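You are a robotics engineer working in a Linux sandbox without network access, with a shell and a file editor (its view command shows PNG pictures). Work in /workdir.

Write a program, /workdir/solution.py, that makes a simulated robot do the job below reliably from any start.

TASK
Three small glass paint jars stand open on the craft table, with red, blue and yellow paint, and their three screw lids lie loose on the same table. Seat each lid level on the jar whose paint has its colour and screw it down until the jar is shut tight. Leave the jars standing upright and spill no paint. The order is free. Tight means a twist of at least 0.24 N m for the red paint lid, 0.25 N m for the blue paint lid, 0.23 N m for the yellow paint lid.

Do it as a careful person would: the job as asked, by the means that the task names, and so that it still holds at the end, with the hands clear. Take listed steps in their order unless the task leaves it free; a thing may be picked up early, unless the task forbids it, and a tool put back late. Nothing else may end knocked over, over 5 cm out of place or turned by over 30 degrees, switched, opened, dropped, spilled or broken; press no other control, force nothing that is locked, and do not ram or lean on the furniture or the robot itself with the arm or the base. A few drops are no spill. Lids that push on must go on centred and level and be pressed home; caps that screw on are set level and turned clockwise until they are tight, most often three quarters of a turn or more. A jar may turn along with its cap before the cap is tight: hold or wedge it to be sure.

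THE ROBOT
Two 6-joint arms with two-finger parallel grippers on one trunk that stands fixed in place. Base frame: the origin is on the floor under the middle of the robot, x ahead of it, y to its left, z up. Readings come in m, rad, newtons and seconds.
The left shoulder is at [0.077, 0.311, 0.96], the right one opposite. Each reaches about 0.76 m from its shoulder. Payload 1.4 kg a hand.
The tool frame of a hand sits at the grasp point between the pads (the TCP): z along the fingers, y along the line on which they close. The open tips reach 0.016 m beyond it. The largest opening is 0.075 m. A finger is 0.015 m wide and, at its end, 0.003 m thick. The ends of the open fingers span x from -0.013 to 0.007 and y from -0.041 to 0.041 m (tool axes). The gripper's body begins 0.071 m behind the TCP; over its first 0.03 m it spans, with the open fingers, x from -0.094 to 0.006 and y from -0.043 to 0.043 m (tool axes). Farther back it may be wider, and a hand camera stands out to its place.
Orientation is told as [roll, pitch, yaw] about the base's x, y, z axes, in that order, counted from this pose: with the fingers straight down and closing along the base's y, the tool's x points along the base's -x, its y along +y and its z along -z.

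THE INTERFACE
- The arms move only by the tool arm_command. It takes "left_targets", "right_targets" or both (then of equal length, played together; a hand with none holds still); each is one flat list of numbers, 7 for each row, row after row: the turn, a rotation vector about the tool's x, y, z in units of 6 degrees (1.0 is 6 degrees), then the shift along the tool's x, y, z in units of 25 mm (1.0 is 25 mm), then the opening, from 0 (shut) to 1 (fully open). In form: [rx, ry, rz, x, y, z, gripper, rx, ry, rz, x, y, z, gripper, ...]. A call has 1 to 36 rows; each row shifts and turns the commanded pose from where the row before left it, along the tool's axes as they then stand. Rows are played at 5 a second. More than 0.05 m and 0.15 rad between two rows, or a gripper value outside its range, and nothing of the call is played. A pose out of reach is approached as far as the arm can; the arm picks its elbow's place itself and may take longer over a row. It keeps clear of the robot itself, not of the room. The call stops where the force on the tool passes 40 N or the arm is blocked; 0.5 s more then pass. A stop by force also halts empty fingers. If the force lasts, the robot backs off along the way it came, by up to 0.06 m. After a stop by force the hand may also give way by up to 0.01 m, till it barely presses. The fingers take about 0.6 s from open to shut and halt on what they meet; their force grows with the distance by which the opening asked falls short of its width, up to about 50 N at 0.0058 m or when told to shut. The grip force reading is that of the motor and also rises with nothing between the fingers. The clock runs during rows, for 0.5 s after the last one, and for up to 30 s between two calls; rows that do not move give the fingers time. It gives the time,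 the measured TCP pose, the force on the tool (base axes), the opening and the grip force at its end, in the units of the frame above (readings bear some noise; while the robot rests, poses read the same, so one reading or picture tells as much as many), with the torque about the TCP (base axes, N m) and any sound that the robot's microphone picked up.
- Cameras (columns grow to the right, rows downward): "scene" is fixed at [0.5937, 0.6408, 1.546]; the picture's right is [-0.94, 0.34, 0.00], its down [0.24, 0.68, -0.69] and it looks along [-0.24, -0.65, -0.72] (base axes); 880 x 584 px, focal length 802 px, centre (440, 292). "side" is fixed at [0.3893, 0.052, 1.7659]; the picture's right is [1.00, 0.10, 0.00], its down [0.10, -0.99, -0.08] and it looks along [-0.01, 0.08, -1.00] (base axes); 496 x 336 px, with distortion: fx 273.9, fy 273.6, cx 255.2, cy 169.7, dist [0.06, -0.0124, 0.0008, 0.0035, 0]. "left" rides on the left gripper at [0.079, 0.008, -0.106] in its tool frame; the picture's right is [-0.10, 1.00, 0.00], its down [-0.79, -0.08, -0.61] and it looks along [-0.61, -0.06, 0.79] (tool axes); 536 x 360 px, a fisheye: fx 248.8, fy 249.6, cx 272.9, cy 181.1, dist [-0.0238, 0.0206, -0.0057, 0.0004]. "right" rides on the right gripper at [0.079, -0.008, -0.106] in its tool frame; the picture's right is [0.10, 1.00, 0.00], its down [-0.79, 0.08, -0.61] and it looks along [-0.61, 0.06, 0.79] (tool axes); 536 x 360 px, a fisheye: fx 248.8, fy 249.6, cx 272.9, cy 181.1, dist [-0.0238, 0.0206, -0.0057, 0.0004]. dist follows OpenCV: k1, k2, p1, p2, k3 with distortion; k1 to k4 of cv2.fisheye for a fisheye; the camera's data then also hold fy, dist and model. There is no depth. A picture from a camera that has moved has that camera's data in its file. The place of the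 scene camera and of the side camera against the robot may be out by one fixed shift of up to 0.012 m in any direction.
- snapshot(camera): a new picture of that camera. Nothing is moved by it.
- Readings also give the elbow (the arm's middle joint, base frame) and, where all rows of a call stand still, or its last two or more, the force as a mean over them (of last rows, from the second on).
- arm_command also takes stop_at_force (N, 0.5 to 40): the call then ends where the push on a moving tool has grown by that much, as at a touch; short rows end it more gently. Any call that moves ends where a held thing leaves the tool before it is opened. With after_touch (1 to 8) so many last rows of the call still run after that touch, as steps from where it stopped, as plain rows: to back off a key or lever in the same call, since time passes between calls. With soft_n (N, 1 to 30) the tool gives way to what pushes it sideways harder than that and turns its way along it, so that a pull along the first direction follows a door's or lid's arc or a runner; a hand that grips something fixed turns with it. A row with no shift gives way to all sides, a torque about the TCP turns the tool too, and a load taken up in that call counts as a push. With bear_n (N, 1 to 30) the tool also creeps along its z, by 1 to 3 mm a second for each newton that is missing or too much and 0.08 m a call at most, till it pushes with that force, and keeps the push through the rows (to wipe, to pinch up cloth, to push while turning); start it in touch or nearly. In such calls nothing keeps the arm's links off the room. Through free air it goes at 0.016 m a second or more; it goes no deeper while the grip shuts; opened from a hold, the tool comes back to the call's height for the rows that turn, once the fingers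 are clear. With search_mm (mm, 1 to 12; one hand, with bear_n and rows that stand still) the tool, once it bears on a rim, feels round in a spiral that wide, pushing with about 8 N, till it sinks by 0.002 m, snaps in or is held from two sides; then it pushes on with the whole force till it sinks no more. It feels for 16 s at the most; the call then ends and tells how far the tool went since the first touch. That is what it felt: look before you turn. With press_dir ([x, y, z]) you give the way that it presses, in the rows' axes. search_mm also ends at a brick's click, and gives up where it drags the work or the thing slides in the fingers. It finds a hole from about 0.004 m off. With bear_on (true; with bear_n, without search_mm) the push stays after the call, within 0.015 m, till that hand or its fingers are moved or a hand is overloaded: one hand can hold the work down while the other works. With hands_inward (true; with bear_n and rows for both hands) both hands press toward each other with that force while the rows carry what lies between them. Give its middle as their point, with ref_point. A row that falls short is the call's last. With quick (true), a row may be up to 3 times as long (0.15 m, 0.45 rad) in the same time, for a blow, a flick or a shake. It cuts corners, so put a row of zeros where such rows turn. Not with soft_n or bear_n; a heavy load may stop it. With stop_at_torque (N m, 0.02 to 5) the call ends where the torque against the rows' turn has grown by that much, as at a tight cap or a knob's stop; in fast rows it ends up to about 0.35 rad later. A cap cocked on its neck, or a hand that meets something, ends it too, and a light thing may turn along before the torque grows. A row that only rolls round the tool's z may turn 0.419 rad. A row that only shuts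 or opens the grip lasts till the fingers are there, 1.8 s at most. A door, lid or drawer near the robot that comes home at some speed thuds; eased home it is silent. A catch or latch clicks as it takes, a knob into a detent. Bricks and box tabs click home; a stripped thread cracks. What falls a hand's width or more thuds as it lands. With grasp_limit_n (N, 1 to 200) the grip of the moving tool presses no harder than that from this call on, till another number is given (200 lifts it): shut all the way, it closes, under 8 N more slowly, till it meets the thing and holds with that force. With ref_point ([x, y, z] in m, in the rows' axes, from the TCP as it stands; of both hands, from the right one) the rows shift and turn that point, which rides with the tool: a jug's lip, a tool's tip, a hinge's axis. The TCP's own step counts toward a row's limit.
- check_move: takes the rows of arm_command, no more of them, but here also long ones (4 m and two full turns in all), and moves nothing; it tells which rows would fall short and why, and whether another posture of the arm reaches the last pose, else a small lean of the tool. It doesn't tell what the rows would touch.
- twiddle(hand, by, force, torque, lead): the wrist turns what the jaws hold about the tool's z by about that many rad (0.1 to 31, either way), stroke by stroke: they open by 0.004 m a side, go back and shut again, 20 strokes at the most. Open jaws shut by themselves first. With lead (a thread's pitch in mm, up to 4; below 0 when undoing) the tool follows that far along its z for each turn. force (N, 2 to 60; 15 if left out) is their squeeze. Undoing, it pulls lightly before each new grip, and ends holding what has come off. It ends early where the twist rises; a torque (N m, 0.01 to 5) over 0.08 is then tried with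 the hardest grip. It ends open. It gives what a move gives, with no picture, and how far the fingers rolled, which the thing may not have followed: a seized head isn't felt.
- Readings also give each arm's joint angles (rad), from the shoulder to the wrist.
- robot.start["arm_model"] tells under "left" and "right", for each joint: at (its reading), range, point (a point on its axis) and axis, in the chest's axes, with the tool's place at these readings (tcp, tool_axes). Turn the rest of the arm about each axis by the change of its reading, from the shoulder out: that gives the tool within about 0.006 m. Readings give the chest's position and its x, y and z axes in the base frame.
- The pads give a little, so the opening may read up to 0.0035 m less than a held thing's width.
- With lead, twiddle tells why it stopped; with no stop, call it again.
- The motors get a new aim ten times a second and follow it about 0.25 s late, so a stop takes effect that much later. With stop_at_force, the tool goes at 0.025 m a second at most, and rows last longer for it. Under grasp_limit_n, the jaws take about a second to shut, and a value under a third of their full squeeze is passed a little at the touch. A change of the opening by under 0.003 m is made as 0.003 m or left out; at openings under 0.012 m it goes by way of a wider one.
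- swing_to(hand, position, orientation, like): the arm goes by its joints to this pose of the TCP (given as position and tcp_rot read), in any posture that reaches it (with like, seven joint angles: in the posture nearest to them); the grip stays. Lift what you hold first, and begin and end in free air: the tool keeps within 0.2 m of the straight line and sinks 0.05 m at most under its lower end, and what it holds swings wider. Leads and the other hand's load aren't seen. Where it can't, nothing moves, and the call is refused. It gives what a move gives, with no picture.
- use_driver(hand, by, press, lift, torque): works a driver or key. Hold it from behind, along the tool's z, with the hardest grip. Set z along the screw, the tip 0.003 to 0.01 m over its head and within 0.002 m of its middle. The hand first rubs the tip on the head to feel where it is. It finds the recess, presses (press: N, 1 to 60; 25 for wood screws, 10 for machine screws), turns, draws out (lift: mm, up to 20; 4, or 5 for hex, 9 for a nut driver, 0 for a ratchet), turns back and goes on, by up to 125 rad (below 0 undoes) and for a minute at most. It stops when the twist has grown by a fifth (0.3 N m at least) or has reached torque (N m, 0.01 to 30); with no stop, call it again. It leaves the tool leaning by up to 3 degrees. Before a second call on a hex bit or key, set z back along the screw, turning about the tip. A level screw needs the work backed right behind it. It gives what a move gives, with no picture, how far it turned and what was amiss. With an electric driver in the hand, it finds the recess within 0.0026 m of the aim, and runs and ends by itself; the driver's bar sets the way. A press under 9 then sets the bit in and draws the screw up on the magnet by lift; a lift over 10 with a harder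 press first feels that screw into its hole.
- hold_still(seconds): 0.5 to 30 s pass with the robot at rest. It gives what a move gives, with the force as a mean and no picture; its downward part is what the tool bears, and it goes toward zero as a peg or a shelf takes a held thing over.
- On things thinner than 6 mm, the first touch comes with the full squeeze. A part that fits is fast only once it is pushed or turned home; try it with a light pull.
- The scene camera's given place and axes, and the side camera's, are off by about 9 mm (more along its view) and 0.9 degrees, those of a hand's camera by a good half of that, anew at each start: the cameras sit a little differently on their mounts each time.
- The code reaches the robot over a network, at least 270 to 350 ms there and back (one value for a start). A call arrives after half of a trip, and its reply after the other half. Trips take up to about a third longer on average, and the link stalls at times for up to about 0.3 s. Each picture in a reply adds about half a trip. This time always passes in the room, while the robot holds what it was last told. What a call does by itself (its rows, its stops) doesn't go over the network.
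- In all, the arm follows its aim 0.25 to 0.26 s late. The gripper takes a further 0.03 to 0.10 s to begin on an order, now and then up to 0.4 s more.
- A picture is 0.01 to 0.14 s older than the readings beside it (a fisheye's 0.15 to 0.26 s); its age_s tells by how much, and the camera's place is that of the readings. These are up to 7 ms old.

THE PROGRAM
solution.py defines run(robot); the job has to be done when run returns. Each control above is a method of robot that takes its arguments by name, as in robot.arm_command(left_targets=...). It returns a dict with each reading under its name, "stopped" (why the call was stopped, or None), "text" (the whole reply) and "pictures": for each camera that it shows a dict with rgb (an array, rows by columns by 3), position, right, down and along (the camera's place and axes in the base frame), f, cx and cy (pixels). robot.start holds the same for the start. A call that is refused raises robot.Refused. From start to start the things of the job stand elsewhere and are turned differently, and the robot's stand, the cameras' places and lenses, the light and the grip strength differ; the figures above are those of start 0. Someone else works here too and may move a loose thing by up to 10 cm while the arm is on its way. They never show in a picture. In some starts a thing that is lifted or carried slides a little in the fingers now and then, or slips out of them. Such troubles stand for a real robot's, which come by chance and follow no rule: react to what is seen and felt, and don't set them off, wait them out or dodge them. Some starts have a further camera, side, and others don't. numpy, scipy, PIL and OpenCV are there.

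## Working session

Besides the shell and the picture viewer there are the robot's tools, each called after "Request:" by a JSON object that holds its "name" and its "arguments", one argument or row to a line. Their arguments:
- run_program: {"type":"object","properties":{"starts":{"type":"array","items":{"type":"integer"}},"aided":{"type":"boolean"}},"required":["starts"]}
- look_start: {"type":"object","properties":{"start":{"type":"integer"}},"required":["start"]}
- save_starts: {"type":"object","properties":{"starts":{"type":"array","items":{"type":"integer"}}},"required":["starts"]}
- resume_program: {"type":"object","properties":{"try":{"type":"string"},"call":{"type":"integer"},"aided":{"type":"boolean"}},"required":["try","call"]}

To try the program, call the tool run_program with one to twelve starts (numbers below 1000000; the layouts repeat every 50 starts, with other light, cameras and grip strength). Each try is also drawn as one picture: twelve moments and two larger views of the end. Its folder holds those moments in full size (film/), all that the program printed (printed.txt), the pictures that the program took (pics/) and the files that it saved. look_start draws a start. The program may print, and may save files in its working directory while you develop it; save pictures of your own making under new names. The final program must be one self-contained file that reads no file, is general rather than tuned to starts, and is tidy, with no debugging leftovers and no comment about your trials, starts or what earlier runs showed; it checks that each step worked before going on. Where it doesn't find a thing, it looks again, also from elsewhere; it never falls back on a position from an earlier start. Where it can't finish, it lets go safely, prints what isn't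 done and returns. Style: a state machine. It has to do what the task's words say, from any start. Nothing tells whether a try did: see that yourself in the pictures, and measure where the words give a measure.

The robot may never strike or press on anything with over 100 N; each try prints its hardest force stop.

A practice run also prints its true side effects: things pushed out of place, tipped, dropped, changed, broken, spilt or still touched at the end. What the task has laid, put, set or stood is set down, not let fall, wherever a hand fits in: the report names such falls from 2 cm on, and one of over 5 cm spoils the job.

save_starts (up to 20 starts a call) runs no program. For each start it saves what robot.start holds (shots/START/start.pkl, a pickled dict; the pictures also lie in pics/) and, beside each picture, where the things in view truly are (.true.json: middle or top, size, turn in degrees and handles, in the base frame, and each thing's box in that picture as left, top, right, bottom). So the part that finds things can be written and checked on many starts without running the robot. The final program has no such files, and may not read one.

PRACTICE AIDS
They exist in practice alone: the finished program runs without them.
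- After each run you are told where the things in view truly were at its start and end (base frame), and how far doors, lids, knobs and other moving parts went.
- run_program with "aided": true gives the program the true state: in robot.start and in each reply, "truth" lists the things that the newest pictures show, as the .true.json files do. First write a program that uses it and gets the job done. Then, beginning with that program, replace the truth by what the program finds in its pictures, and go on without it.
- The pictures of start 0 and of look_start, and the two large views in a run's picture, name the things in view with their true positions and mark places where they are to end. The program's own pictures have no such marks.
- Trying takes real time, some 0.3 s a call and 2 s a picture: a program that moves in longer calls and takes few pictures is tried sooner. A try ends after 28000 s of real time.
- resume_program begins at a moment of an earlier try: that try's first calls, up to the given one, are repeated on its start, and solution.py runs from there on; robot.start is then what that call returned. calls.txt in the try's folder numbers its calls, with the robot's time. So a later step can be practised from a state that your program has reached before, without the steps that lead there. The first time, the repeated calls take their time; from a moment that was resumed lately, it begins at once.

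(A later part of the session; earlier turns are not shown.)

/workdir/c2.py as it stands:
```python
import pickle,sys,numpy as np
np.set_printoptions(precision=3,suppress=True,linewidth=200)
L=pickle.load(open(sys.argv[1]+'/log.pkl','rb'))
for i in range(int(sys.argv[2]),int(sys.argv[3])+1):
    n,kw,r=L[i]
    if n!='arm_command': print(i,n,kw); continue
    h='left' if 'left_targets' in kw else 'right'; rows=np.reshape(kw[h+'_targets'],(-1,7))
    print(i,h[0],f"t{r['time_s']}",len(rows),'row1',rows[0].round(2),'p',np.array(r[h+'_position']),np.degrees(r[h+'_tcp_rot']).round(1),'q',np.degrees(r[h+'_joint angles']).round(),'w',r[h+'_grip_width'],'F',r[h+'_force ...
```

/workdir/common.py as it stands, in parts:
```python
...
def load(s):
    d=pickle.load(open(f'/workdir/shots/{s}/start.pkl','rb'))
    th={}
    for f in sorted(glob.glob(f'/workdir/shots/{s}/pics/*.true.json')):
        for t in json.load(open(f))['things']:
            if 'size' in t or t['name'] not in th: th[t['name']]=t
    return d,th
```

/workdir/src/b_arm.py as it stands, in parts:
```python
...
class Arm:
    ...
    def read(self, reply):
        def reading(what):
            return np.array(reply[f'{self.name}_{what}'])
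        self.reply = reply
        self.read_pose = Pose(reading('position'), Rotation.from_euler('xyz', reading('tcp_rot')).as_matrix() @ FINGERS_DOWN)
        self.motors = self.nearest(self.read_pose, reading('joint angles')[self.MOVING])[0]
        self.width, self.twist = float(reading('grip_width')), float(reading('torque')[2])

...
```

```bash
cd /workdir; cut -c1-260 runs/017_start2/printed.txt | sed -n 1,72p; ls runs/017_start2 runs/017_start2/pics | head -80
```

```text
[0s #0] survey None
   look#16 r top 760.0 edge 263 | bj?  | yl? 
   look#16 r top 757.6 edge 263
   look#16 r top 757.6 edge 263
   look#16 r top 756.8 edge 263
   look#16 l top 754.2 edge 263
   look#16 l top 756.7 edge 263
   look#16 l top 756.8 edge 263
   look#16 l top 757.4 edge 263
[27s #16] bring_jar yellow
[27s #16] move_jar yellow
   look#19 r top 756.4 edge 269 | yj [ 1.8  2.3 -3.4] m0.10 v1.0 s1.01 | yl [ 3.4  1.2 -3.7] m0.05 v1.0 s1.00 | Tjar [ 407. -115.  794.] y-173.0 t0 | Tlid [ 460. -210.  767.] y-90.0 t0
   look#31 r top 755.5 edge 269 | yj [ 1.8  0.5 -4.6] m0.12 v1.0 s0.99 | yl [ 2.   1.  -4.8] m0.07 v1.0 s0.96 | Tjar [ 317. -270.  794.] y166.0 t0 | Tlid [ 460. -210.  767.] y-90.0 t0
[58s #31] fetch_lid yellow
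   look#33 r top 756.0 edge 269 | yj  | yl [-0.4  2.9 -4.2] m0.04 v1.0 s1.00 | Tjar [ 317. -270.  794.] y166.0 t0 | Tlid [ 460. -210.  767.] y-90.0 t0
   look#35 r top 755.9 edge 269 | yj  | yl [ 0.6  2.2 -4.1] m0.04 v1.0 s1.00 | Tjar [ 317. -270.  794.] y166.0 t0 | Tlid [ 460. -210.  767.] y-90.0 t0
   held [-4.9  0.2 11.1] [-3.3  0.  10.1] 0.018
[75s #41] seat_lid yellow
   look#44 r top 755.1 edge 269 | yj [ 0.3  1.8 -5.2] m0.06 v0.8 s1.00 | Tjar [ 317. -270.  794.] y166.0 t0 | Tlid [ 306. -271.  869.] y-93.0 t18
   held [-8.4  0.5 19. ] [-3.3  0.  10.1] 0.071
   seated at 0.0751
seat_lid: the yellow lid does not sink onto the neck
[88s #48] recover yellow
[98s #54] bring_jar yellow
[98s #54] move_jar yellow
   look#56 r top 754.9 edge 268 | yj [ 1.2  1.8 -4.8] m0.10 v0.8 s1.01 | yl  | Tjar [ 317. -270.  794.] y164.0 t0 | Tlid [ 367. -243.  767.] y-91.0 t0
   look#67 r top 754.7 edge 268 | yj [ 0.7  2.1 -5.4] m0.10 v1.0 s1.00 | yl [ 0.2  2.4 -5.6] m0.05 v1.0 s0.98 | Tjar [ 316. -332.  794.] y151.0 t0 | Tlid [ 367. -243.  767.] y-91.0 t0
[118s #67] fetch_lid yellow
   look#69 r top 754.6 edge 267 | yj [ 1.   2.6 -5.5] m0.09 v1.0 s1.02 | yl [ 0.2  2.6 -5.5] m0.04 v1.0 s1.00 | Tjar [ 316. -332.  794.] y151.0 t0 | Tlid [ 367. -243.  767.] y-91.0 t0
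   look#71 r top 754.5 edge 267 | yj [ 2.   2.6 -5.3] m0.08 v1.0 s1.02 | yl [ 1.3  2.9 -5.2] m0.04 v1.0 s1.00 | Tjar [ 316. -332.  794.] y151.0 t0 | Tlid [ 367. -243.  767.] y-91.0 t0
   held [-2.8  0.  11.5] [-1.9  0.  11.1] 0.024
[134s #78] seat_lid yellow
   look#81 r top 754.0 edge 267 | yj [ 0.9  2.1 -6.6] m0.06 v0.8 s1.01 | Tjar [ 316. -332.  794.] y151.0 t0 | Tlid [ 304. -328.  868.] y-107.0 t18
   held [-4.   0.4 14.6] [-1.9  0.  11.1] 0.038
   seated at 0.0748
seat_lid: the yellow lid does not sink onto the neck
[147s #85] recover yellow
[158s #91] fetch_lid yellow
   look#93 r top 753.6 edge 268 | yj [ 0.   2.5 -6.6] m0.11 v1.0 s0.99 | yl [-0.3  2.1 -6.7] m0.04 v0.7 s0.99 | Tjar [ 316. -332.  794.] y150.0 t0 | Tlid [ 369. -351.  767.] y-111.0 t0
   look#95 r top 753.6 edge 268 | yj [ 1.2  3.  -6.3] m0.08 v0.9 s1.01 | yl  | Tjar [ 316. -332.  794.] y150.0 t0 | Tlid [ 369. -351.  767.] y-111.0 t0
fetch_lid: the yellow lid cannot be made out
[162s #95] recover yellow
[165s #97] search yellow
   look#99 r top 753.3 edge 267 | yj  | yl [-0.1  2.  -6.7] m0.05 v0.9 s0.99 | Tjar [ 316. -332.  794.] y150.0 t0 | Tlid [ 369. -351.  767.] y-111.0 t0
[168s #99] fetch_lid yellow
   look#101 r top 753.1 edge 267 | yj [-0.3  2.1 -7.1] m0.08 v1.0 s1.00 | yl [-0.7  1.6 -7.1] m0.04 v0.7 s1.00 | Tjar [ 316. -332.  794.] y150.0 t0 | Tlid [ 369. -351.  767.] y-111.0 t0
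   look#103 r top 752.8 edge 267 | yj [ 0.4  2.1 -7.2] m0.09 v0.9 s1.01 | yl  | Tjar [ 316. -332.  794.] y150.0 t0 | Tlid [ 369. -351.  767.] y-111.0 t0
fetch_lid: the yellow lid cannot be made out
[173s #103] recover yellow
[177s #105] search yellow
   look#107 r top 752.6 edge 267 | yj  | yl [-0.9  2.7 -7.5] m0.05 v0.9 s1.00 | Tjar [ 316. -332.  794.] y150.0 t0 | Tlid [ 369. -351.  767.] y-111.0 t0
[180s #107] fetch_lid yellow
   look#109 r top 752.6 edge 267 | yj [-0.7  2.1 -7.6] m0.09 v1.0 s1.00 | yl [-1.   1.5 -7.6] m0.04 v0.7 s1.00 | Tjar [ 316. -332.  794.] y150.0 t0 | Tlid [ 369. -351.  767.] y-111.0 t0
   look#111 r top 752.2 edge 267 | yj [-0.3  1.7 -7.9] m0.08 v0.9 s1.01 | yl  | Tjar [ 316. -332.  794.] y150.0 t0 | Tlid [ 369. -351.  767.] y-111.0 t0
fetch_lid: the yellow lid cannot be made out
[185s #111] recover yellow
[189s #113] search yellow
   look#115 r top 752.2 edge 267 | yj  | yl [-1.1  2.5 -7.9] m0.05 v0.9 s0.99 | Tjar [ 316. -332.  794.] y150.0 t0 | Tlid [ 369. -351.  767.] y-111.0 t0
[191s #115] fetch_lid yellow
   look#117 r top 752.1 edge 267 | yj [-0.8  2.5 -7.9] m0.09 v1.0 s1.00 | yl [-1.3  1.9 -8. ] m0.04 v0.7 s1.00 | Tjar [ 316. -332.  794.] y150.0 t0 | Tlid [ 369. -351.  767.] y-111.0 t0
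   look#119 r top 752.0 edge 267 | yj [-0.7  2.4 -8.1] m0.08 v0.9 s1.02 | yl  | Tjar [ 316. -332.  794.] y150.0 t0 | Tlid [ 369. -351.  767.] y-111.0 t0
fetch_lid: the yellow lid cannot be made out
[197s #119] recover yellow
[201s #121] search yellow
   look#123 r top 751.9 edge 267 | yj  | yl [-1.4  2.5 -8.1] m0.04 v0.9 s1.01 | Tjar [ 316. -332.  794.] y150.0 t0 | Tlid [ 369. -351.  767.] y-111.0 t0
[203s #123] fetch_lid yellow
   look#125 r top 752.0 edge 267 | yj [-1.1  2.6 -8.1] m0.10 v1.0 s1.00 | yl [-1.5  2.1 -8.2] m0.04 v0.7 s1.00 | Tjar [ 316. -332.  794.] y150.0 t0 | Tlid [ 369. -351.  767.] y-111.0 t0
   look#127 r top 751.8 edge 267 | yj [-0.8  2.1 -8.3] m0.08 v0.9 s1.01 | yl  | Tjar [ 316. -332.  794.] y150.0 t0 | Tlid [ 369. -351.  767.] y-111.0 t0
fetch_lid: the yellow lid cannot be made out
[209s #127] recover yellow
[213s #129] bring_jar blue
[213s #129] move_jar blue
runs/017_start2:
calls.txt
film
film.png
log.pkl
pics
printed.txt
solution.py

runs/017_start2/pics:
000_left.json
000_left.png
000_right.json
000_right.png
000_scene.json
000_scene.png
000_side.json
000_side.png
003_right.json
003_right.png
006_right.json
006_right.png
007_right.json
007_right.png
009_right.json
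009_right.png
013_left.json
013_left.png
016_left.json
016_left.png
017_left.json
017_left.png
019_left.json
019_left.png
023_right.json
023_right.png
038_right.json
038_right.png
041_right.json
041_right.png
044_right.json
044_right.png
047_right.json
047_right.png
055_right.json
055_right.png
071_right.json
071_right.png
084_right.json
084_right.png
087_right.json
087_right.png
089_right.json
089_right.png
094_right.json
094_right.png
101_right.json
101_right.png
115_right.json
115_right.png
118_right.json
118_right.png
122_right.json
122_right.png
125_right.json
125_right.png
127_right.json
127_right.png
131_right.json
131_right.png
134_right.json
134_right.png
136_right.json
136_right.png
140_right.json
140_right.png
143_right.json
143_right.png
145_right.json
145_right.png
```

```bash
cd /workdir; cat > lp.py <<'E'
import sys,pickle,numpy as np
from PIL import Image, ImageDraw
# lp.py out.png ncols scale run:idx[@l,t,r,b] ...
out,nc,sc=sys.argv[1],int(sys.argv[2]),float(sys.argv[3])
cache={};ims=[]
for a in sys.argv[4:]:
    crop=None
    if '@' in a:
        a,c=a.split('@');crop=tuple(map(int,c.split(',')))
    r,i=a.split(':')
    if r not in cache: cache[r]=pickle.load(open(f'runs/{r}/log.pkl','rb'))
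    for k in i.split(','):
        p=list(cache[r][int(k)][2]['pictures'].values())[0]
        im=Image.fromarray(p['rgb'])
        if crop: im=im.crop(crop)
        im=im.resize((int(im.width*sc),int(im.height*sc)),Image.BICUBIC)
        ImageDraw.Draw(im).text((3,3),f'{r}:{k}',fill=(0,255,0))
        ims.append(im)
w=max(i.width for i in ims);h=max(i.height for i in ims)
M=Image.new('RGB',(w*nc,h*((len(ims)+nc-1)//nc)))
for k,i in enumerate(ims): M.paste(i,(k%nc*w,k//nc*h))
M.save(out)
E
python3 lp.py v/a.png 3 1 017_start2:35,39,44,71,75,81,93,95,56; python3 c2.py runs/017_start2 36 48
```

```text
36 r t67.4 4 row1 [-0.   -0.01  0.12  0.01  0.04  0.3   0.8 ] p [ 0.457 -0.209  0.777] [-2.9 -4.6 14.7] q [14. 46.  0. 87. 43. 93. -1.] w 0.0595 F [5.1, 1.3, 1.9] T [0.01, 0.13, 0.0]
37 r t69.2 1 row1 [0. 0. 0. 0. 0. 0. 0.] p [ 0.456 -0.207  0.776] [-2.6 -4.5 14.7] q [14. 46.  0. 87. 43. 92. -0.] w 0.0424 F [-0.7, -0.5, 2.0] T [0.09, 0.04, 0.01]
38 snapshot {'camera': 'right'}
39 r t71.0 2 row1 [ 0.   -0.32  0.01 -0.39 -0.03 -0.68  0.  ] p [ 0.455 -0.208  0.783] [-2.5 -4.5 14.6] q [14. 45.  0. 87. 44. 92. -0.] w 0.0424 F [0.1, 0.6, -1.7] T [-0.03, -0.03, -0.03]
40 r t73.3 7 row1 [ 0.02  0.07  0.04  0.24 -0.31  0.18  0.  ] p [ 0.399 -0.262  0.781] [-2.8 -4.6  9.1] q [  8.  34.   0. 108.  34.  93.  -1.] w 0.0424 F [6.6, 2.9, -2.6] T [-0.02, 0.08, -0.03]
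41 r t74.7 3 row1 [-0.04  0.05  0.07  0.48  0.21 -0.07  0.  ] p [ 0.375 -0.262  0.782] [-2.6 -4.1  8.4] q [  8.  30.   0. 114.  32.  93.  -0.] w 0.0424 F [4.7, -0.5, -1.4] T [-0.05, 0.07, 0.05]
42 r t76.8 6 row1 [-0.   -0.07  0.   -0.24 -0.03 -0.71  0.  ] p [ 0.375 -0.26   0.872] [-2.6 -4.7  8.5] q [  8.  19.   0. 106.  50.  93.   0.] w 0.0424 F [-2.6, -0.4, -3.2] T [0.01, -0.07, 0.0]
43 r t79.0 6 row1 [ 0.   -0.42 -0.08  0.65 -0.03  0.09  0.  ] p [ 0.301 -0.274  0.876] [ -2.8 -22.2   9.3] q [  8. -13.   0. 140.  30.  92.  -1.] w 0.0424 F [4.6, 1.4, 1.4] T [-0.07, 0.11, 0.01]
44 snapshot {'camera': 'right'}
45 r t81.6 5 row1 [0.   0.24 0.1  0.29 0.04 0.43 0.  ] p [ 0.299 -0.275  0.839] [ -2.8 -21.6   8.4] q [  8.  -7.   0. 146.  20.  93.  -1.] w 0.0424 F [0.0, -1.8, 6.7] T [0.12, 0.07, 0.09]
46 r t83.5 5 row1 [-0.   -0.21 -0.   -0.45  0.   -0.05  0.  ] p [ 0.314 -0.271  0.842] [ -2.3 -22.5   9. ] q [  8.  -5.   0. 143.  19.  92.  -1.] w 0.0424 F [-3.4, -0.7, 0.1] T [0.01, 0.02, 0.01]
47 r t85.9 8 row1 [ 0.03  0.46 -0.    0.03 -0.03  0.01  0.  ] p [ 0.329 -0.268  0.845] [-2.1 -7.2  8.8] q [  8.  11.   0. 124.  38.  92.  -1.] w 0.0424 F [-4.5, -0.2, 4.5] T [0.09, -0.16, 0.03]
48 r t88.0 6 row1 [-0.08 -0.34  0.01 -0.23  0.05 -0.01  0.  ] p [ 0.341 -0.265  0.841] [ -2.  -10.1   8.5] q [  8.  11.   0. 125.  34.  92.  -0.] w 0.0424 F [-2.5, 0.2, 10.4] T [0.18, -0.13, 0.06]Traceback (most recent call last):
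  File "/workdir/lp.py", line 13, in <module>
    p=list(cache[r][int(k)][2]['pictures'].values())[0]
      ~~~~~~~~~~~~~~~~~~~~~~~~~~~~~~~~~~~~~~~~~~~~~~^^^
IndexError: list index out of range
```

```bash
cd /workdir; for s in 1 3 10 11 12; do echo == $s; grep -n "held\|seated" runs/017_start$s/printed.txt; done; grep "held\|seated" runs/016_start0/printed.txt
```

```text
== 1
17:   held [-1.6 -0.2 11.8] [-2.2  0.  12.3] 0.021
20:   held [-2.8 -0.  14.9] [-2.2  0.  12.3] 0.057
21:   seated at 0.0751
31:   held [-3.  -0.2 11.6] [-2.1 -0.  12.9] 0.02
34:   held [-4.9  0.1 15.8] [-2.1 -0.  12.9] 0.061
35:   seated at 0.0668
77:   held [-2.1 -0.1 11.2] [-1.7 -0.  12.4] 0.026
80:   held [-2.5 -0.1 12.5] [-1.7 -0.  12.4] 0.051
81:   seated at 0.0669
113:   held [-6.3 -0.2 13.2] [-2.9 -0.1 10.9] 0.023
116:   held [-7.6 -0.2 15.2] [-2.9 -0.1 10.9] 0.032
117:   seated at 0.0686
== 3
17:   held [-3.9 -0.3 11.3] [-3.5  0.  10.8] 0.016
20:   held [-4.9 -0.2 13.9] [-3.5  0.  10.8] 0.062
21:   seated at 0.0666
54:   held [-5.8 -0.3 12.5] [-4.1  0.  11.1] 0.027
57:   held [-7.  -0.3 14.5] [-4.1  0.  11.1] 0.067
58:   seated at 0.0672
95:   held [-6.2  0.1 13.9] [-3.  -0.  10.7] 0.027
98:   held [-6.8 -0.2 15.4] [-3.  -0.  10.7] 0.043
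99:   seated at 0.0685
== 10
17:   held [-6.8  0.1 12.4] [-4.  -0.  11.8] 0.062
20:   held [ 2.  -0.8 -6.7] [-4.  -0.  11.8] 0.096
21:   seated at 0.0673
98:   held [-9.2 -0.1 16.3] [-5.4 -0.  13.6] 0.016
101:   held [-8.3  0.1 14.3] [-5.4 -0.  13.6] 0.029
102:   seated at 0.0676
== 11
64:   held [-5.5 -1.  15.7] [-3.3 -0.  14.1] 0.026
67:   held [-5.  -0.4 14.7] [-3.3 -0.  14.1] 0.06
68:   seated at 0.0672
99:   held [-4.9 -0.1 12.9] [-3.4 -0.1 11.3] 0.028
102:   held [-5.4 -0.4 14.5] [-3.4 -0.1 11.3] 0.028
103:   seated at 0.0682
== 12
23:   held [-5.  -0.1 13.9] [-2.5 -0.  12.9] 0.029
56:   held [-5.2  0.1 15.4] [ 0.1  0.  15.8] 0.03
59:   held [-6.5 -0.3 16.7] [ 0.1  0.  15.8] 0.066
60:   seated at 0.0651
93:   held [-4.8  0.2 12.1] [-2.1 -0.  11.4] 0.035
96:   held [-6.  -0.3 13.6] [-2.1 -0.  11.4] 0.025
97:   seated at 0.0676
   held [-3.2  0.2 11.6] [-1.3 -0.  12.7] 0.019
   held [-6.4  0.4 17.9] [-1.3 -0.  12.7] 0.083
   seated at 0.0669
   held [-5.1 -0.1 12.5] [-2.8 -0.  12.6] 0.031
   held [-5.9 -0.4 14.8] [-2.8 -0.  12.6] 0.041
   seated at 0.0673
   held [-5.6  0.2 13.3] [-2.5  0.  11.3] 0.028
   held [-6.2 -0.4 14.9] [-2.5  0.  11.3] 0.051
   seated at 0.0681
```

```bash
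cd /workdir; python3 lp.py v/a.png 3 1 017_start2:35,38,44,71,74,81,93,95,56; python3 c2.py runs/017_start2 72 86;  python3 c2.py runs/017_start1 36 50; cat c2.py
```

```text
72 r t126.1 4 row1 [-0.   -0.02  0.01 -0.02  0.02  0.27  0.8 ] p [ 0.366 -0.243  0.779] [-2.9 -4.6 13. ] q [ 12.  29.   0. 117.  30.  93.  -1.] w 0.0599 F [-0.1, -0.6, 1.8] T [-0.02, 0.03, 0.01]
73 r t127.1 1 row1 [-0.11  0.01  0.02  0.04  0.08  0.09  0.8 ] p [ 0.365 -0.242  0.776] [-2.8 -4.7 13. ] q [ 12.  29.   0. 117.  29.  93.  -1.] w 0.0598 F [-0.5, -1.7, 3.2] T [0.06, 0.09, 0.0]
74 r t128.8 1 row1 [0. 0. 0. 0. 0. 0. 0.] p [ 0.365 -0.242  0.776] [-2.6 -4.8 12.9] q [ 12.  29.   0. 117.  29.  92.  -1.] w 0.0423 F [1.8, 0.4, 2.4] T [-0.02, 0.07, -0.06]
75 snapshot {'camera': 'right'}
76 r t130.7 2 row1 [ 0.   -0.32  0.01 -0.43 -0.02 -0.55  0.  ] p [ 0.367 -0.242  0.784] [-2.6 -5.  12.9] q [ 12.  28.   0. 117.  30.  92.  -1.] w 0.0423 F [-0.4, -0.7, -2.5] T [-0.01, -0.01, 0.04]
77 r t132.9 7 row1 [ 0.    0.28  0.09  0.2  -0.3   0.36  0.  ] p [ 0.374 -0.303  0.782] [-2.5 -5.   2. ] q [  1.  29.   0. 116.  30.  92.  -1.] w 0.0423 F [4.0, -0.8, -1.7] T [-0.03, 0.03, -0.01]
78 r t134.4 3 row1 [ 0.17 -0.02  0.42 -0.19 -0.45 -0.15  0.  ] p [ 0.376 -0.323  0.786] [-2.9 -5.1 -2. ] q [ -3.  29.   0. 115.  31.  93.  -1.] w 0.0423 F [1.0, 0.3, -1.7] T [0.02, 0.02, 0.03]
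79 r t136.4 6 row1 [ 0.   -0.    0.   -0.05 -0.03 -0.56  0.  ] p [ 0.376 -0.323  0.87 ] [-2.9 -5.1 -2.3] q [ -3.  19.   0. 107.  49.  93.  -0.] w 0.0423 F [-4.3, 0.2, -2.8] T [0.01, -0.11, -0.01]
80 r t138.5 6 row1 [ 0.01 -0.42  0.08  0.64 -0.07  0.07  0.  ] p [ 0.3   -0.331  0.876] [ -2.7 -22.5  -4.2] q [ -6. -13.   0. 141.  30.  92.  -1.] w 0.0423 F [5.1, 0.6, 0.2] T [-0.03, 0.09, 0.04]
81 snapshot {'camera': 'right'}
82 r t141.0 5 row1 [0.   0.24 0.   0.28 0.01 0.43 0.  ] p [ 0.298 -0.333  0.84 ] [ -2.7 -22.4  -4.9] q [ -6.  -8.   0. 147.  19.  92.  -1.] w 0.0423 F [-1.8, 1.4, 3.9] T [-0.02, -0.06, 0.04]
83 r t142.9 5 row1 [-0.02 -0.2  -0.06 -0.46  0.07 -0.05  0.  ] p [ 0.316 -0.332  0.843] [ -2.8 -23.1  -4.5] q [ -5.  -5.   0. 143.  19.  92.  -1.] w 0.0423 F [-3.2, -1.0, 0.3] T [0.02, 0.06, 0.07]
84 r t145.3 8 row1 [-0.01  0.46 -0.02 -0.01 -0.01  0.01  0.  ] p [ 0.33  -0.334  0.845] [-2.5 -7.6 -4.5] q [ -6.  10.   0. 124.  37.  92.  -1.] w 0.0423 F [-5.2, 0.6, 5.0] T [0.01, -0.12, 0.03]
85 r t147.4 6 row1 [-0.   -0.32  0.   -0.24  0.03 -0.01  0.  ] p [ 0.344 -0.334  0.841] [ -2.2 -11.1  -4.6] q [ -5.  11.   0. 125.  33.  92.  -1.] w 0.0423 F [1.1, 0.0, 12.2] T [0.11, -0.04, 0.01]
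86 l t148.5 1 row1 [ 0.   0.  -0.   0.  -0.  -0.   0.4] p [0.249 0.419 1.016] [-0.1  0.  -0.5] q [-27.  -2.   0.  98.  84.  90. -28.] w 0.0296 F [0.7, -0.3, 0.2] T [0.04, 0.02, 0.02]
36 r t65.8 1 row1 [-0.11  0.04 -0.04  0.25 -0.09 -0.21  0.8 ] p [ 0.459 -0.262  0.776] [ 2.  -3.7  3.7] q [ 5. 46.  0. 87. 43. 88.  1.] w 0.06 F [8.6, 0.0, -2.0] T [0.04, 0.07, 0.07]
37 r t67.6 1 row1 [0. 0. 0. 0. 0. 0. 0.] p [ 0.457 -0.262  0.776] [ 1.9 -3.2  3.6] q [ 5. 46.  0. 88. 43. 88.  1.] w 0.0425 F [2.6, 0.0, 0.1] T [-0.02, -0.03, -0.01]
38 snapshot {'camera': 'right'}
39 r t69.4 2 row1 [-0.   -0.07 -0.   -0.18  0.01 -0.29  0.  ] p [ 0.455 -0.263  0.781] [ 2.  -2.3  3.5] q [ 5. 46.  0. 87. 45. 88.  1.] w 0.0425 F [0.6, 0.7, -2.5] T [-0.06, -0.02, -0.04]
40 r t71.7 7 row1 [ 0.14 -0.08 -0.1   0.22  0.05  0.06  0.  ] p [ 0.396 -0.26   0.784] [ 1.4 -3.   5.3] q [  6.  34.   0. 107.  36.  89.   1.] w 0.0425 F [7.2, -0.4, -2.4] T [0.02, 0.08, 0.04]
41 r t73.4 4 row1 [-0.21 -0.   -0.02  0.38  0.36  0.02  0.  ] p [ 0.367 -0.25   0.782] [ 2.2 -3.4  6.1] q [  8.  29.   0. 115.  32.  88.   2.] w 0.0425 F [3.9, -0.7, -2.2] T [-0.08, 0.03, 0.03]
42 r t75.4 6 row1 [-0.   -0.07 -0.   -0.23  0.04 -0.7   0.  ] p [ 0.368 -0.248  0.87 ] [ 2.2 -3.4  6.1] q [  8.  20.   0. 107.  50.  88.   2.] w 0.0425 F [-0.8, -1.8, -2.3] T [-0.04, -0.03, 0.02]
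43 r t77.5 6 row1 [-0.03 -0.42 -0.24  0.64  0.05  0.1   0.  ] p [ 0.293 -0.247  0.876] [  1.9 -21.5  11.4] q [ 12. -13.   0. 140.  31.  88.   0.] w 0.0425 F [4.6, -0.3, 1.0] T [0.09, 0.09, 0.01]
44 snapshot {'camera': 'right'}
45 r t80.3 6 row1 [-0.    0.26  0.11  0.25  0.02  0.4   0.  ] p [ 0.293 -0.245  0.838] [  2.2 -19.9  10.5] q [ 12.  -6.   0. 145.  22.  88.   1.] w 0.0425 F [-3.1, -1.3, 3.7] T [-0.05, 0.05, 0.06]
46 r t82.3 5 row1 [-0.01 -0.22 -0.11 -0.44 -0.   -0.06  0.  ] p [ 0.307 -0.239  0.841] [  2.9 -21.3  11. ] q [ 12.  -4.   0. 142.  21.  87.   1.] w 0.0425 F [-1.8, -0.2, 0.3] T [-0.05, 0.04, -0.04]
47 r t85.0 9 row1 [ 0.01  0.4   0.02  0.02 -0.01  0.01  0.  ] p [ 0.321 -0.237  0.846] [ 2.2 -5.3 11.1] q [ 12.  12.   0. 123.  40.  88.   1.] w 0.0425 F [-3.1, -0.2, 5.3] T [0.01, -0.15, 0.01]
48 r t86.8 5 row1 [-0.04 -0.25 -0.   -0.15  0.02  0.02  0.  ] p [ 0.335 -0.233  0.842] [ 2.9 -9.1 10.5] q [ 12.  12.   0. 124.  35.  87.   1.] w 0.0425 F [0.1, 0.6, 10.5] T [0.04, -0.08, 0.05]
49 l t87.9 1 row1 [ 0.   0.  -0.   0.  -0.   0.   0.4] p [0.249 0.416 1.022] [-0.6 -0.5 -0.3] q [-27.  -2.   0.  97.  85.  89. -27.] w 0.0296 F [1.5, 0.4, 1.1] T [0.01, -0.02, 0.07]
50 r t91.0 11 row1 [-0.09 -0.68 -0.02 -0.68  0.08 -0.69  0.  ] p [ 0.357 -0.212  0.782] [ 2.  -3.3 14.5] q [ 15.  29.   0. 115.  32.  88.   1.] w 0.0425 F [0.4, -1.1, 1.8] T [0.01, 0.05, -0.02]
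import pickle,sys,numpy as np
np.set_printoptions(precision=3,suppress=True,linewidth=200)
L=pickle.load(open(sys.argv[1]+'/log.pkl','rb'))
for i in range(int(sys.argv[2]),int(sys.argv[3])+1):
    n,kw,r=L[i]
    if n!='arm_command': print(i,n,kw); continue
    h='left' if 'left_targets' in kw else 'right'; rows=np.reshape(kw[h+'_targets'],(-1,7))
    print(i,h[0],f"t{r['time_s']}",len(rows),'row1',rows[0].round(2),'p',np.array(r[h+'_position']),np.degrees(r[h+'_tcp_rot']).round(1),'q',np.degrees(r[h+'_joint angles']).round(),'w',r[h+'_grip_width'],'F',r[h+'_force'],'T',r[h+'_torque'])Traceback (most recent call last):
  File "/workdir/lp.py", line 13, in <module>
    p=list(cache[r][int(k)][2]['pictures'].values())[0]
      ~~~~~~~~~~~~~~~~~~~~~~~~~~~~~~~~~~~~~~~~~~~~~~^^^
IndexError: list index out of range
```

View /workdir/v/a.png

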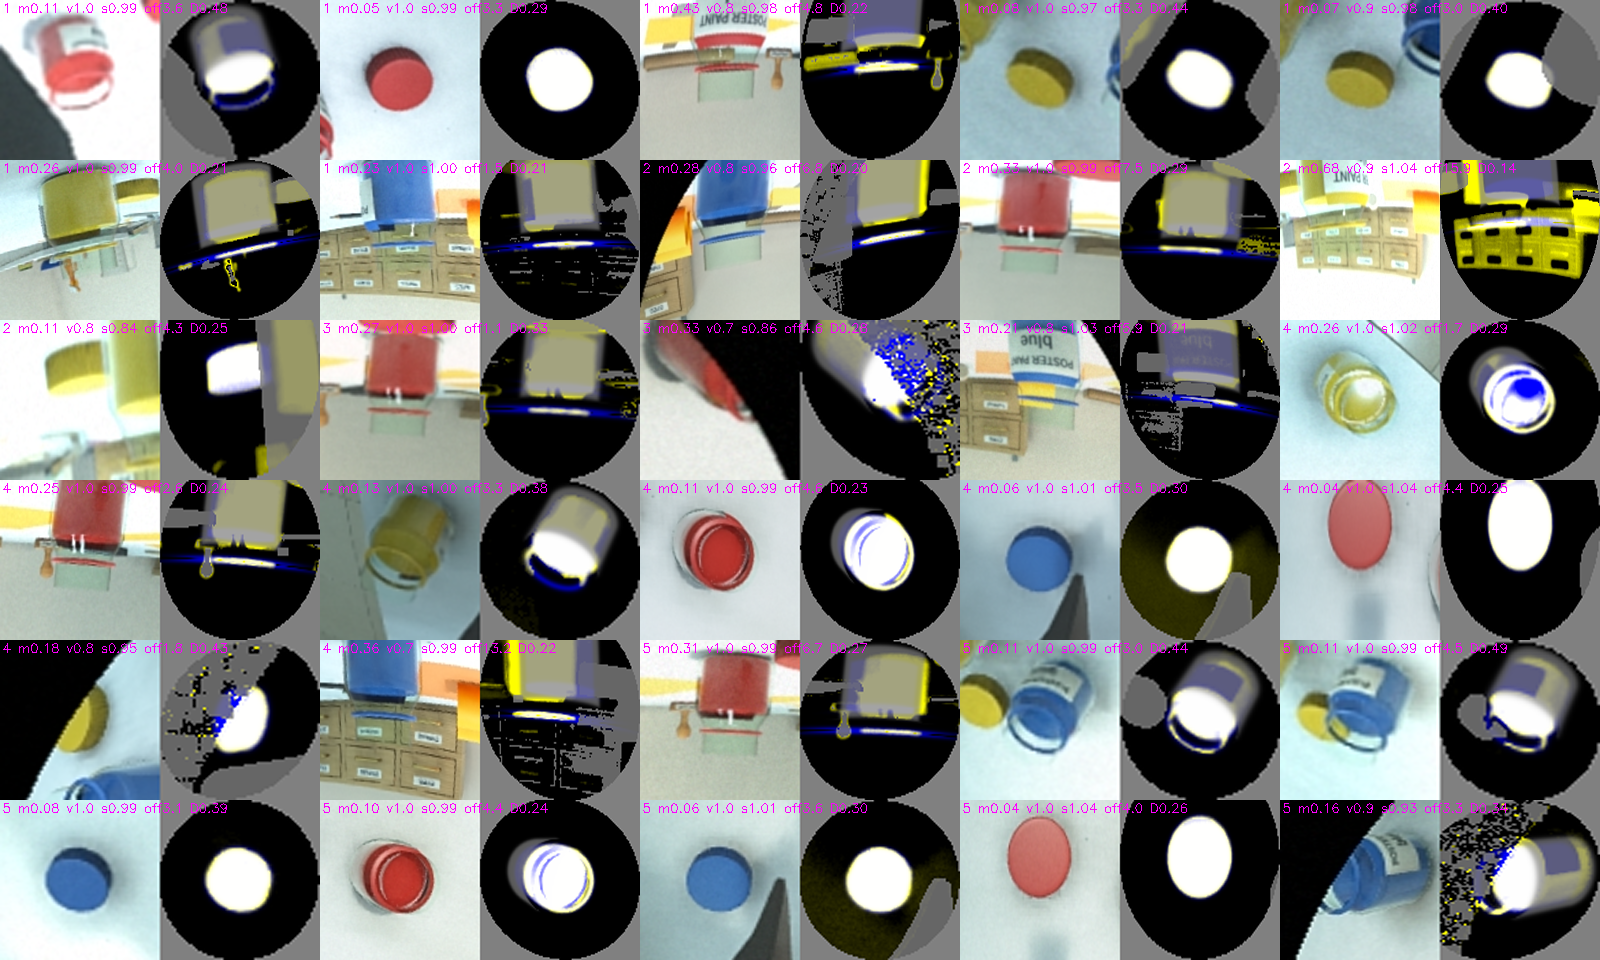

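```bash
cd /workdir; cat > c10.py <<'E'
import pickle,sys,re,numpy as np
np.set_printoptions(precision=1,suppress=True,linewidth=200)
for r in sys.argv[1:]:
    L=pickle.load(open(f'runs/{r}/log.pkl','rb'))
    T=open(f'runs/{r}/printed.txt').read()
    for m in re.finditer(r'seat_lid (\w+)\n   look#(\d+)(.*)\n   held.*\n   seated at (\S+)',T):
        i=int(m.group(2)); print(r,m.group(1),m.group(4),m.group(3)[-100:])
        h=L[i][1]['camera']; p0=np.array(L[i-1][2][h+'_position']); yaw=L[i-1][2][h+'_tcp_rot'][2]
        c,s=np.cos(yaw),np.sin(yaw);R=np.array([[c,s,0],[-s,c,0],[0,0,1]])
        for k in range(i-1,i+5):
            if k==i: continue
            q=L[k][2]
            print('    ',k,R@(np.array(q[h+'_position'])-p0)*1e3,np.degrees(q[h+'_tcp_rot']),R@q[h+'_force'],np.degrees(q[h+'_joint angles']).round())
E
python3 c10.py 017_start1 017_start2 017_start3 016_start0;  python3 lp.py v/a.png 3 1 017_start2:35,38,44,71,75,81,93,95,56
```

```text
017_start1 yellow 0.0751 0.7 -4.5] m0.07 v0.9 s1.00 | Tjar [ 311. -240.  794.] y-4.0 t0 | Tlid [ 298. -246.  871.] y-83.0 t18
     43 [0. 0. 0.] [  1.9 -21.5  11.4] [ 4.4 -1.2  1. ] [ 12. -13.   0. 140.  31.  88.   0.]
     45 [  0.4   2.5 -38.1] [  2.2 -19.9  10.5] [-3.3 -0.7  3.7] [ 12.  -6.   0. 145.  22.  88.   1.]
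     46 [ 15.6   4.6 -35.1] [  2.9 -21.3  11. ] [-1.8  0.2  0.3] [ 12.  -4.   0. 142.  21.  87.   1.]
     47 [ 29.2   4.2 -30.5] [ 2.2 -5.3 11.1] [-3.1  0.4  5.3] [ 12.  12.   0. 123.  40.  88.   1.]
     48 [ 44.    5.2 -34.5] [ 2.9 -9.1 10.5] [ 0.2  0.6 10.5] [ 12.  12.   0. 124.  35.  87.   1.]
017_start1 yellow 0.0668 8 -6.1] m0.08 v0.9 s1.01 | Tjar [ 313. -300.  794.] y-21.0 t0 | Tlid [ 301. -298.  871.] y-109.0 t18
     77 [0. 0. 0.] [  1.7 -20.8  -2.9] [3.  0.8 0.6] [ -0. -13.   0. 140.  32.  89.   2.]
     79 [ -2.   -3.9 -37. ] [  1.9 -19.6  -3. ] [-0.1  1.9  1.7] [ -2.  -7.   0. 145.  22.  89.   1.]
     80 [ 13.1  -2.5 -34.6] [  2.8 -20.7  -2.9] [0.7 2.2 0.4] [ -2.  -5.   0. 143.  21.  88.   1.]
     81 [ 16.9  -0.9 -36.9] [ 2.4 -2.2 -3.1] [-6.4 -0.6 -0.2] [ -2.  12.   0. 124.  41.  88.   1.]
     82 [ 16.2  -0.9 -41.1] [ 2.1 -2.3 -3.1] [ 0.7 -0.6  8. ] [ -1.  13.   0. 125.  40.  88.   2.]
017_start1 blue 0.0669 6 -6.3] m0.06 v0.9 s1.01 | Tjar [ 324. -330.  794.] y-40.0 t0 | Tlid [ 312. -328.  870.] y-134.0 t18
     288 [0. 0. 0.] [  2.1 -21.2  -9.5] [6.  1.8 0.6] [ -7. -10.   0. 138.  30.  89.   2.]
     290 [ -0.3  -1.5 -36.8] [  2.  -20.2  -8.7] [0.  0.5 1.4] [ -8.  -4.   0. 143.  21.  88.   1.]
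     291 [ 14.5  -0.4 -34. ] [  2.2 -21.   -9.1] [-4.5  0.6 -1.1] [ -8.  -2.   0. 140.  21.  88.   1.]
     292 [ 16.1  -0.1 -34.8] [ 2.1 -2.6 -8.8] [-4.6  0.6  0.9] [ -8.  14.   0. 122.  42.  88.   1.]
     293 [ 15.8   0.2 -40.2] [ 1.8 -2.6 -8.6] [ 1.6 -0.9  5.7] [ -7.  15.   0. 122.  40.  88.   1.]
017_start1 red 0.0686 5.2  3.5 -4.9] m0.09 v0.9 s0.99 | Tjar [323. 296. 794.] y-64.0 t0 | Tlid [311. 294. 869.] y-66.0 t18
     414 [0. 0. 0.] [ -0.7 -24.7  -1.6] [ 3.7 -1.3  0.8] [  1. -15.   0. 142.  28.  89.  -1.]
     416 [  0.    2.2 -36.2] [ -0.6 -23.9  -1.6] [-2.9 -1.6  2.6] [  0.  -9.   0. 147.  18.  89.  -1.]
     417 [ 12.3   0.5 -35. ] [ -0.6 -24.2  -2.4] [-1.9  0.2  0.2] [  1.  -6.   0. 145.  17.  89.  -1.]
     418 [ 18.6   2.3 -38.9] [-0.6 -6.4 -1.5] [-3.9 -0.9  1.6] [  1.  11.   0. 126.  37.  89.  -1.]
     419 [ 18.    2.7 -41.9] [-0.7 -6.3 -1.7] [ 0.1 -1.6  8. ] [  1.  11.   0. 127.  36.  89.  -1.]
017_start2 yellow 0.0751 .8 -5.2] m0.06 v0.8 s1.00 | Tjar [ 317. -270.  794.] y166.0 t0 | Tlid [ 306. -271.  869.] y-93.0 t18
     43 [0. 0. 0.] [ -2.8 -22.2   9.3] [4.8 0.6 1.4] [  8. -13.   0. 140.  30.  92.  -1.]
     45 [ -1.6  -1.  -37.1] [ -2.8 -21.6   8.4] [-0.3 -1.8  6.7] [  8.  -7.   0. 146.  20.  93.  -1.]
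     46 [ 13.7   0.8 -34.7] [ -2.3 -22.5   9. ] [-3.5 -0.1  0.1] [  8.  -5.   0. 143.  19.  92.  -1.]
     47 [ 28.9   1.  -31.4] [-2.1 -7.2  8.8] [-4.5  0.5  4.5] [  8.  11.   0. 124.  38.  92.  -1.]
     48 [ 41.    2.2 -35.3] [ -2.  -10.1   8.5] [-2.4  0.6 10.4] [  8.  11.   0. 125.  34.  92.  -0.]
017_start2 yellow 0.0748 1 -6.6] m0.06 v0.8 s1.01 | Tjar [ 316. -332.  794.] y151.0 t0 | Tlid [ 304. -328.  868.] y-107.0 t18
     80 [0. 0. 0.] [ -2.7 -22.5  -4.2] [5.  1.  0.2] [ -6. -13.   0. 141.  30.  92.  -1.]
     82 [ -1.4  -2.7 -36.5] [ -2.7 -22.4  -4.9] [-1.9  1.3  3.9] [ -6.  -8.   0. 147.  19.  92.  -1.]
     83 [ 15.7  -0.2 -33.7] [ -2.8 -23.1  -4.5] [-3.1 -1.2  0.3] [ -5.  -5.   0. 143.  19.  92.  -1.]
     84 [ 30.3  -0.9 -30.9] [-2.5 -7.6 -4.5] [-5.2  0.2  5. ] [ -6.  10.   0. 124.  37.  92.  -1.]
     85 [ 44.1   0.  -35. ] [ -2.2 -11.1  -4.6] [ 1.1  0.1 12.2] [ -5.  11.   0. 125.  33.  92.  -1.]
017_start2 blue 0.069 1.8  1.  -8.3] m0.09 v0.9 s1.01 | Tjar [317. 268. 794.] y118.0 t0 | Tlid [308. 267. 868.] y-60.0 t18
     162 [0. 0. 0.] [  0.  -24.   -7.6] [ 3.7 -0.5  0.5] [  7. -13.   0. 142.  28.  90.  -0.]
     164 [ -0.1   3.2 -35.1] [  0.4 -23.2  -7.4] [1.4 0.1 4.4] [  7.  -8.   0. 146.  19.  90.  -1.]
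     165 [ 12.3   0.1 -33.5] [ -0.6 -23.6  -7.1] [-4.4  0.6  0.8] [  7.  -5.   0. 144.  18.  89.  -0.]
     166 [ 17.8   0.9 -37.6] [ 0.  -5.9 -7.7] [-6.1 -0.2 -1.1] [  7.  11.   0. 125.  37.  90.  -0.]
     167 [ 17.2   1.9 -40. ] [ 0.1 -5.5 -7.4] [ 0.6 -0.5  7.9] [  7.  12.   0. 125.  37.  90.  -0.]
017_start2 red 0.0685 3   1.7 -10.2] m0.10 v0.9 s0.99 | Tjar [339. 294. 794.] y138.0 t0 | Tlid [330. 295. 871.] y-77.0 t18
     275 [0. 0. 0.] [  0.9 -23.8  -2.1] [ 3.1 -0.6  0.4] [  1.  -9.   0. 138.  28.  91.  -1.]
     277 [ -0.5  -1.9 -38.4] [ -0.2 -23.3  -1.3] [-1.2 -1.4  3.5] [  1.  -4.   0. 143.  17.  90.  -0.]
     278 [ 15.    0.8 -36.1] [  0.2 -24.   -1.5] [-3.9 -1.4 -0.2] [  1.  -1.   0. 140.  17.  90.  -1.]
     279 [ 17.6  -0.6 -40.6] [ 0.3 -5.7 -1.7] [-3.1 -0.4  0. ] [  1.  15.   0. 121.  38.  90.  -1.]
     280 [ 17.6   0.1 -43.3] [ 0.1 -5.7 -1.4] [0.6 0.2 9.3] [  1.  15.   0. 121.  38.  90.  -1.]
017_start3 yellow 0.0666 3.2 -1.9] m0.08 v0.9 s0.97 | Tjar [ 363. -242.  794.] y93.0 t0 | Tlid [ 353. -245.  871.] y-90.0 t18
     43 [0. 0. 0.] [ -0.3 -21.3   9.8] [ 6.1 -0.3  0.2] [ 11.  -0.   0. 129.  30.  91.   1.]
     45 [ -3.1   0.9 -37.6] [ -0.2 -20.2   9.4] [-0.5 -0.2  2.4] [ 11.   5.   0. 134.  21.  91.   1.]
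     46 [  9.    0.6 -34.5] [ -0.6 -20.4   9.9] [-2.3 -0.4  0.2] [ 11.   6.   0. 131.  22.  91.   1.]
     47 [ 14.1   0.5 -34.8] [-0.4 -2.9  9.5] [-3.9  0.4 -1. ] [ 11.  22.   0. 111.  45.  91.   1.]
     48 [ 14.1   0.8 -40.7] [-0.5 -3.   9.6] [-0.5 -0.2  6.3] [ 11.  22.   0. 111.  43.  91.   1.]
017_start3 blue 0.0672 3.7  4.8 -3.3] m0.07 v0.8 s1.00 | Tjar [378. 146. 794.] y-50.0 t0 | Tlid [366. 151. 871.] y-54.0 t18
     163 [0. 0. 0.] [  2.3 -24.7 -27.3] [ 4.2 -0.7 -0.2] [ 27.   6.   0. 122.  27.  92.   0.]
     165 [  0.3  -0.8 -37.5] [  2.7 -24.5 -27.4] [0.6 1.4 3.4] [ 28.  10.   0. 127.  18.  93.   0.]
     166 [ 11.6  -0.5 -34.4] [  2.4 -24.5 -27.5] [-5.   0.3 -0.9] [ 27.  12.   0. 124.  19.  92.  -0.]
     167 [ 17.1  -0.8 -38.5] [  2.6  -6.5 -27.6] [-5.1 -0.5  0.8] [ 28.  28.   0. 102.  44.  93.  -0.]
     168 [ 16.7  -1.  -43.8] [  2.7  -6.6 -27.7] [-2.2  0.8  5. ] [ 28.  28.   0. 102.  43.  93.   0.]
017_start3 red 0.0685 5   4.8  -4.7] m0.07 v0.9 s0.98 | Tjar [392. 326. 794.] y114.0 t0 | Tlid [382. 326. 871.] y-71.0 t15
     285 [0. 0. 0.] [  2.9 -25.2   2.7] [ 4.3 -1.   0. ] [ -3.   1.   0. 128.  26.  93.  -1.]
     287 [ -2.6  -2.  -37.7] [  2.3 -24.5   2.1] [-0.1 -0.2  0.5] [ -3.   6.   0. 133.  17.  92.  -1.]
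     288 [ 10.    0.5 -35.6] [  2.4 -24.6   2.5] [-4.6 -0.9  0.2] [ -4.   8.   0. 129.  18.  92.  -1.]
     289 [ 15.7  -1.  -39.8] [ 2.4 -6.7  2.5] [-5.8  0.1  0.5] [ -3.  23.   0. 108.  42.  92.  -1.]
     290 [ 15.1   0.5 -43.9] [ 2.3 -6.8  2.4] [-3.  -0.7  7. ] [ -4.  23.   0. 109.  41.  92.  -1.]
016_start0 yellow 0.0669 .  -3.3] m0.07 v0.9 s0.99 | Tjar [ 403. -156.  794.] y-85.0 t0 | Tlid [ 392. -161.  872.] y-78.0 t18
     30 [0. 0. 0.] [ -1.4 -21.6  24.9] [ 4.4 -0.6 -0.3] [ 23.  12.   0. 114.  31.  91.  -2.]
     32 [ -1.1   1.8 -38.1] [ -1.6 -21.   25.2] [-1.   0.2  1.2] [ 23.  17.   0. 119.  23.  91.  -2.]
     33 [ 11.3   0.1 -35.3] [ -1.4 -20.7  24.9] [-4.1  0.6 -0.4] [ 23.  19.   0. 115.  25.  91.  -2.]
     34 [ 16.3  -0.7 -36.3] [-0.5 -2.7 24.8] [-5.2 -0.1 -0.8] [23. 35.  0. 90. 52. 90. -2.]
     35 [ 15.9   0.  -41.8] [-0.7 -2.5 24.9] [1.  0.5 4.6] [23. 36.  0. 91. 51. 91. -2.]
016_start0 blue 0.0673 2.   7.5 -2.4] m0.06 v0.8 s1.01 | Tjar [370. 140. 794.] y-75.0 t0 | Tlid [357. 147. 870.] y-54.0 t18
     116 [0. 0. 0.] [ -1.  -23.4 -24.3] [ 3.7 -0.7  0.3] [ 27.   5.   0. 124.  27.  90.   2.]
     118 [  1.4  -1.9 -35.7] [ -0.5 -22.5 -23.9] [0.4 1.3 1.7] [ 27.  10.   0. 127.  20.  91.   3.]
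     119 [ 12.3  -2.1 -32.4] [ -1.3 -23.1 -23.7] [-2.8 -0.9  1. ] [ 27.  12.   0. 125.  20.  90.   3.]
     120 [ 17.9  -3.3 -35. ] [  0.   -5.1 -24.4] [-5.9  1.  -0.6] [ 27.  27.   0. 102.  45.  90.   3.]
     121 [ 17.6  -2.1 -40.4] [  0.   -5.2 -24.1] [ 0.3 -1.4  5.6] [ 27.  28.   0. 103.  44.  90.   3.]
016_start0 red 0.0681 0.7  6.3 -1.9] m0.08 v0.9 s1.00 | Tjar [373. 321. 794.] y-21.0 t0 | Tlid [363. 320. 871.] y-70.0 t18
     221 [0. 0. 0.] [  0.1 -22.9   6.8] [4.2 0.1 0.9] [ -4.  -1.   0. 130.  28.  91.   3.]
     223 [ -4.4  -1.  -38. ] [ -0.9 -22.5   6.8] [ 0.3 -0.4  1.9] [ -4.   3.   0. 135.  19.  90.   3.]
     224 [  9.1  -0.8 -35.2] [  0.  -22.9   7.2] [-4.8  1.4  0.6] [ -4.   6.   0. 132.  19.  91.   3.]
     225 [ 13.9  -0.8 -38.6] [ 0.6 -4.9  7. ] [-4.7  0.2  0.3] [ -4.  21.   0. 112.  42.  91.   3.]
     226 [ 14.3  -0.7 -42.3] [ 0.7 -5.2  7. ] [2.7 0.2 5.9] [ -4.  21.   0. 113.  41.  91.   3.]
```

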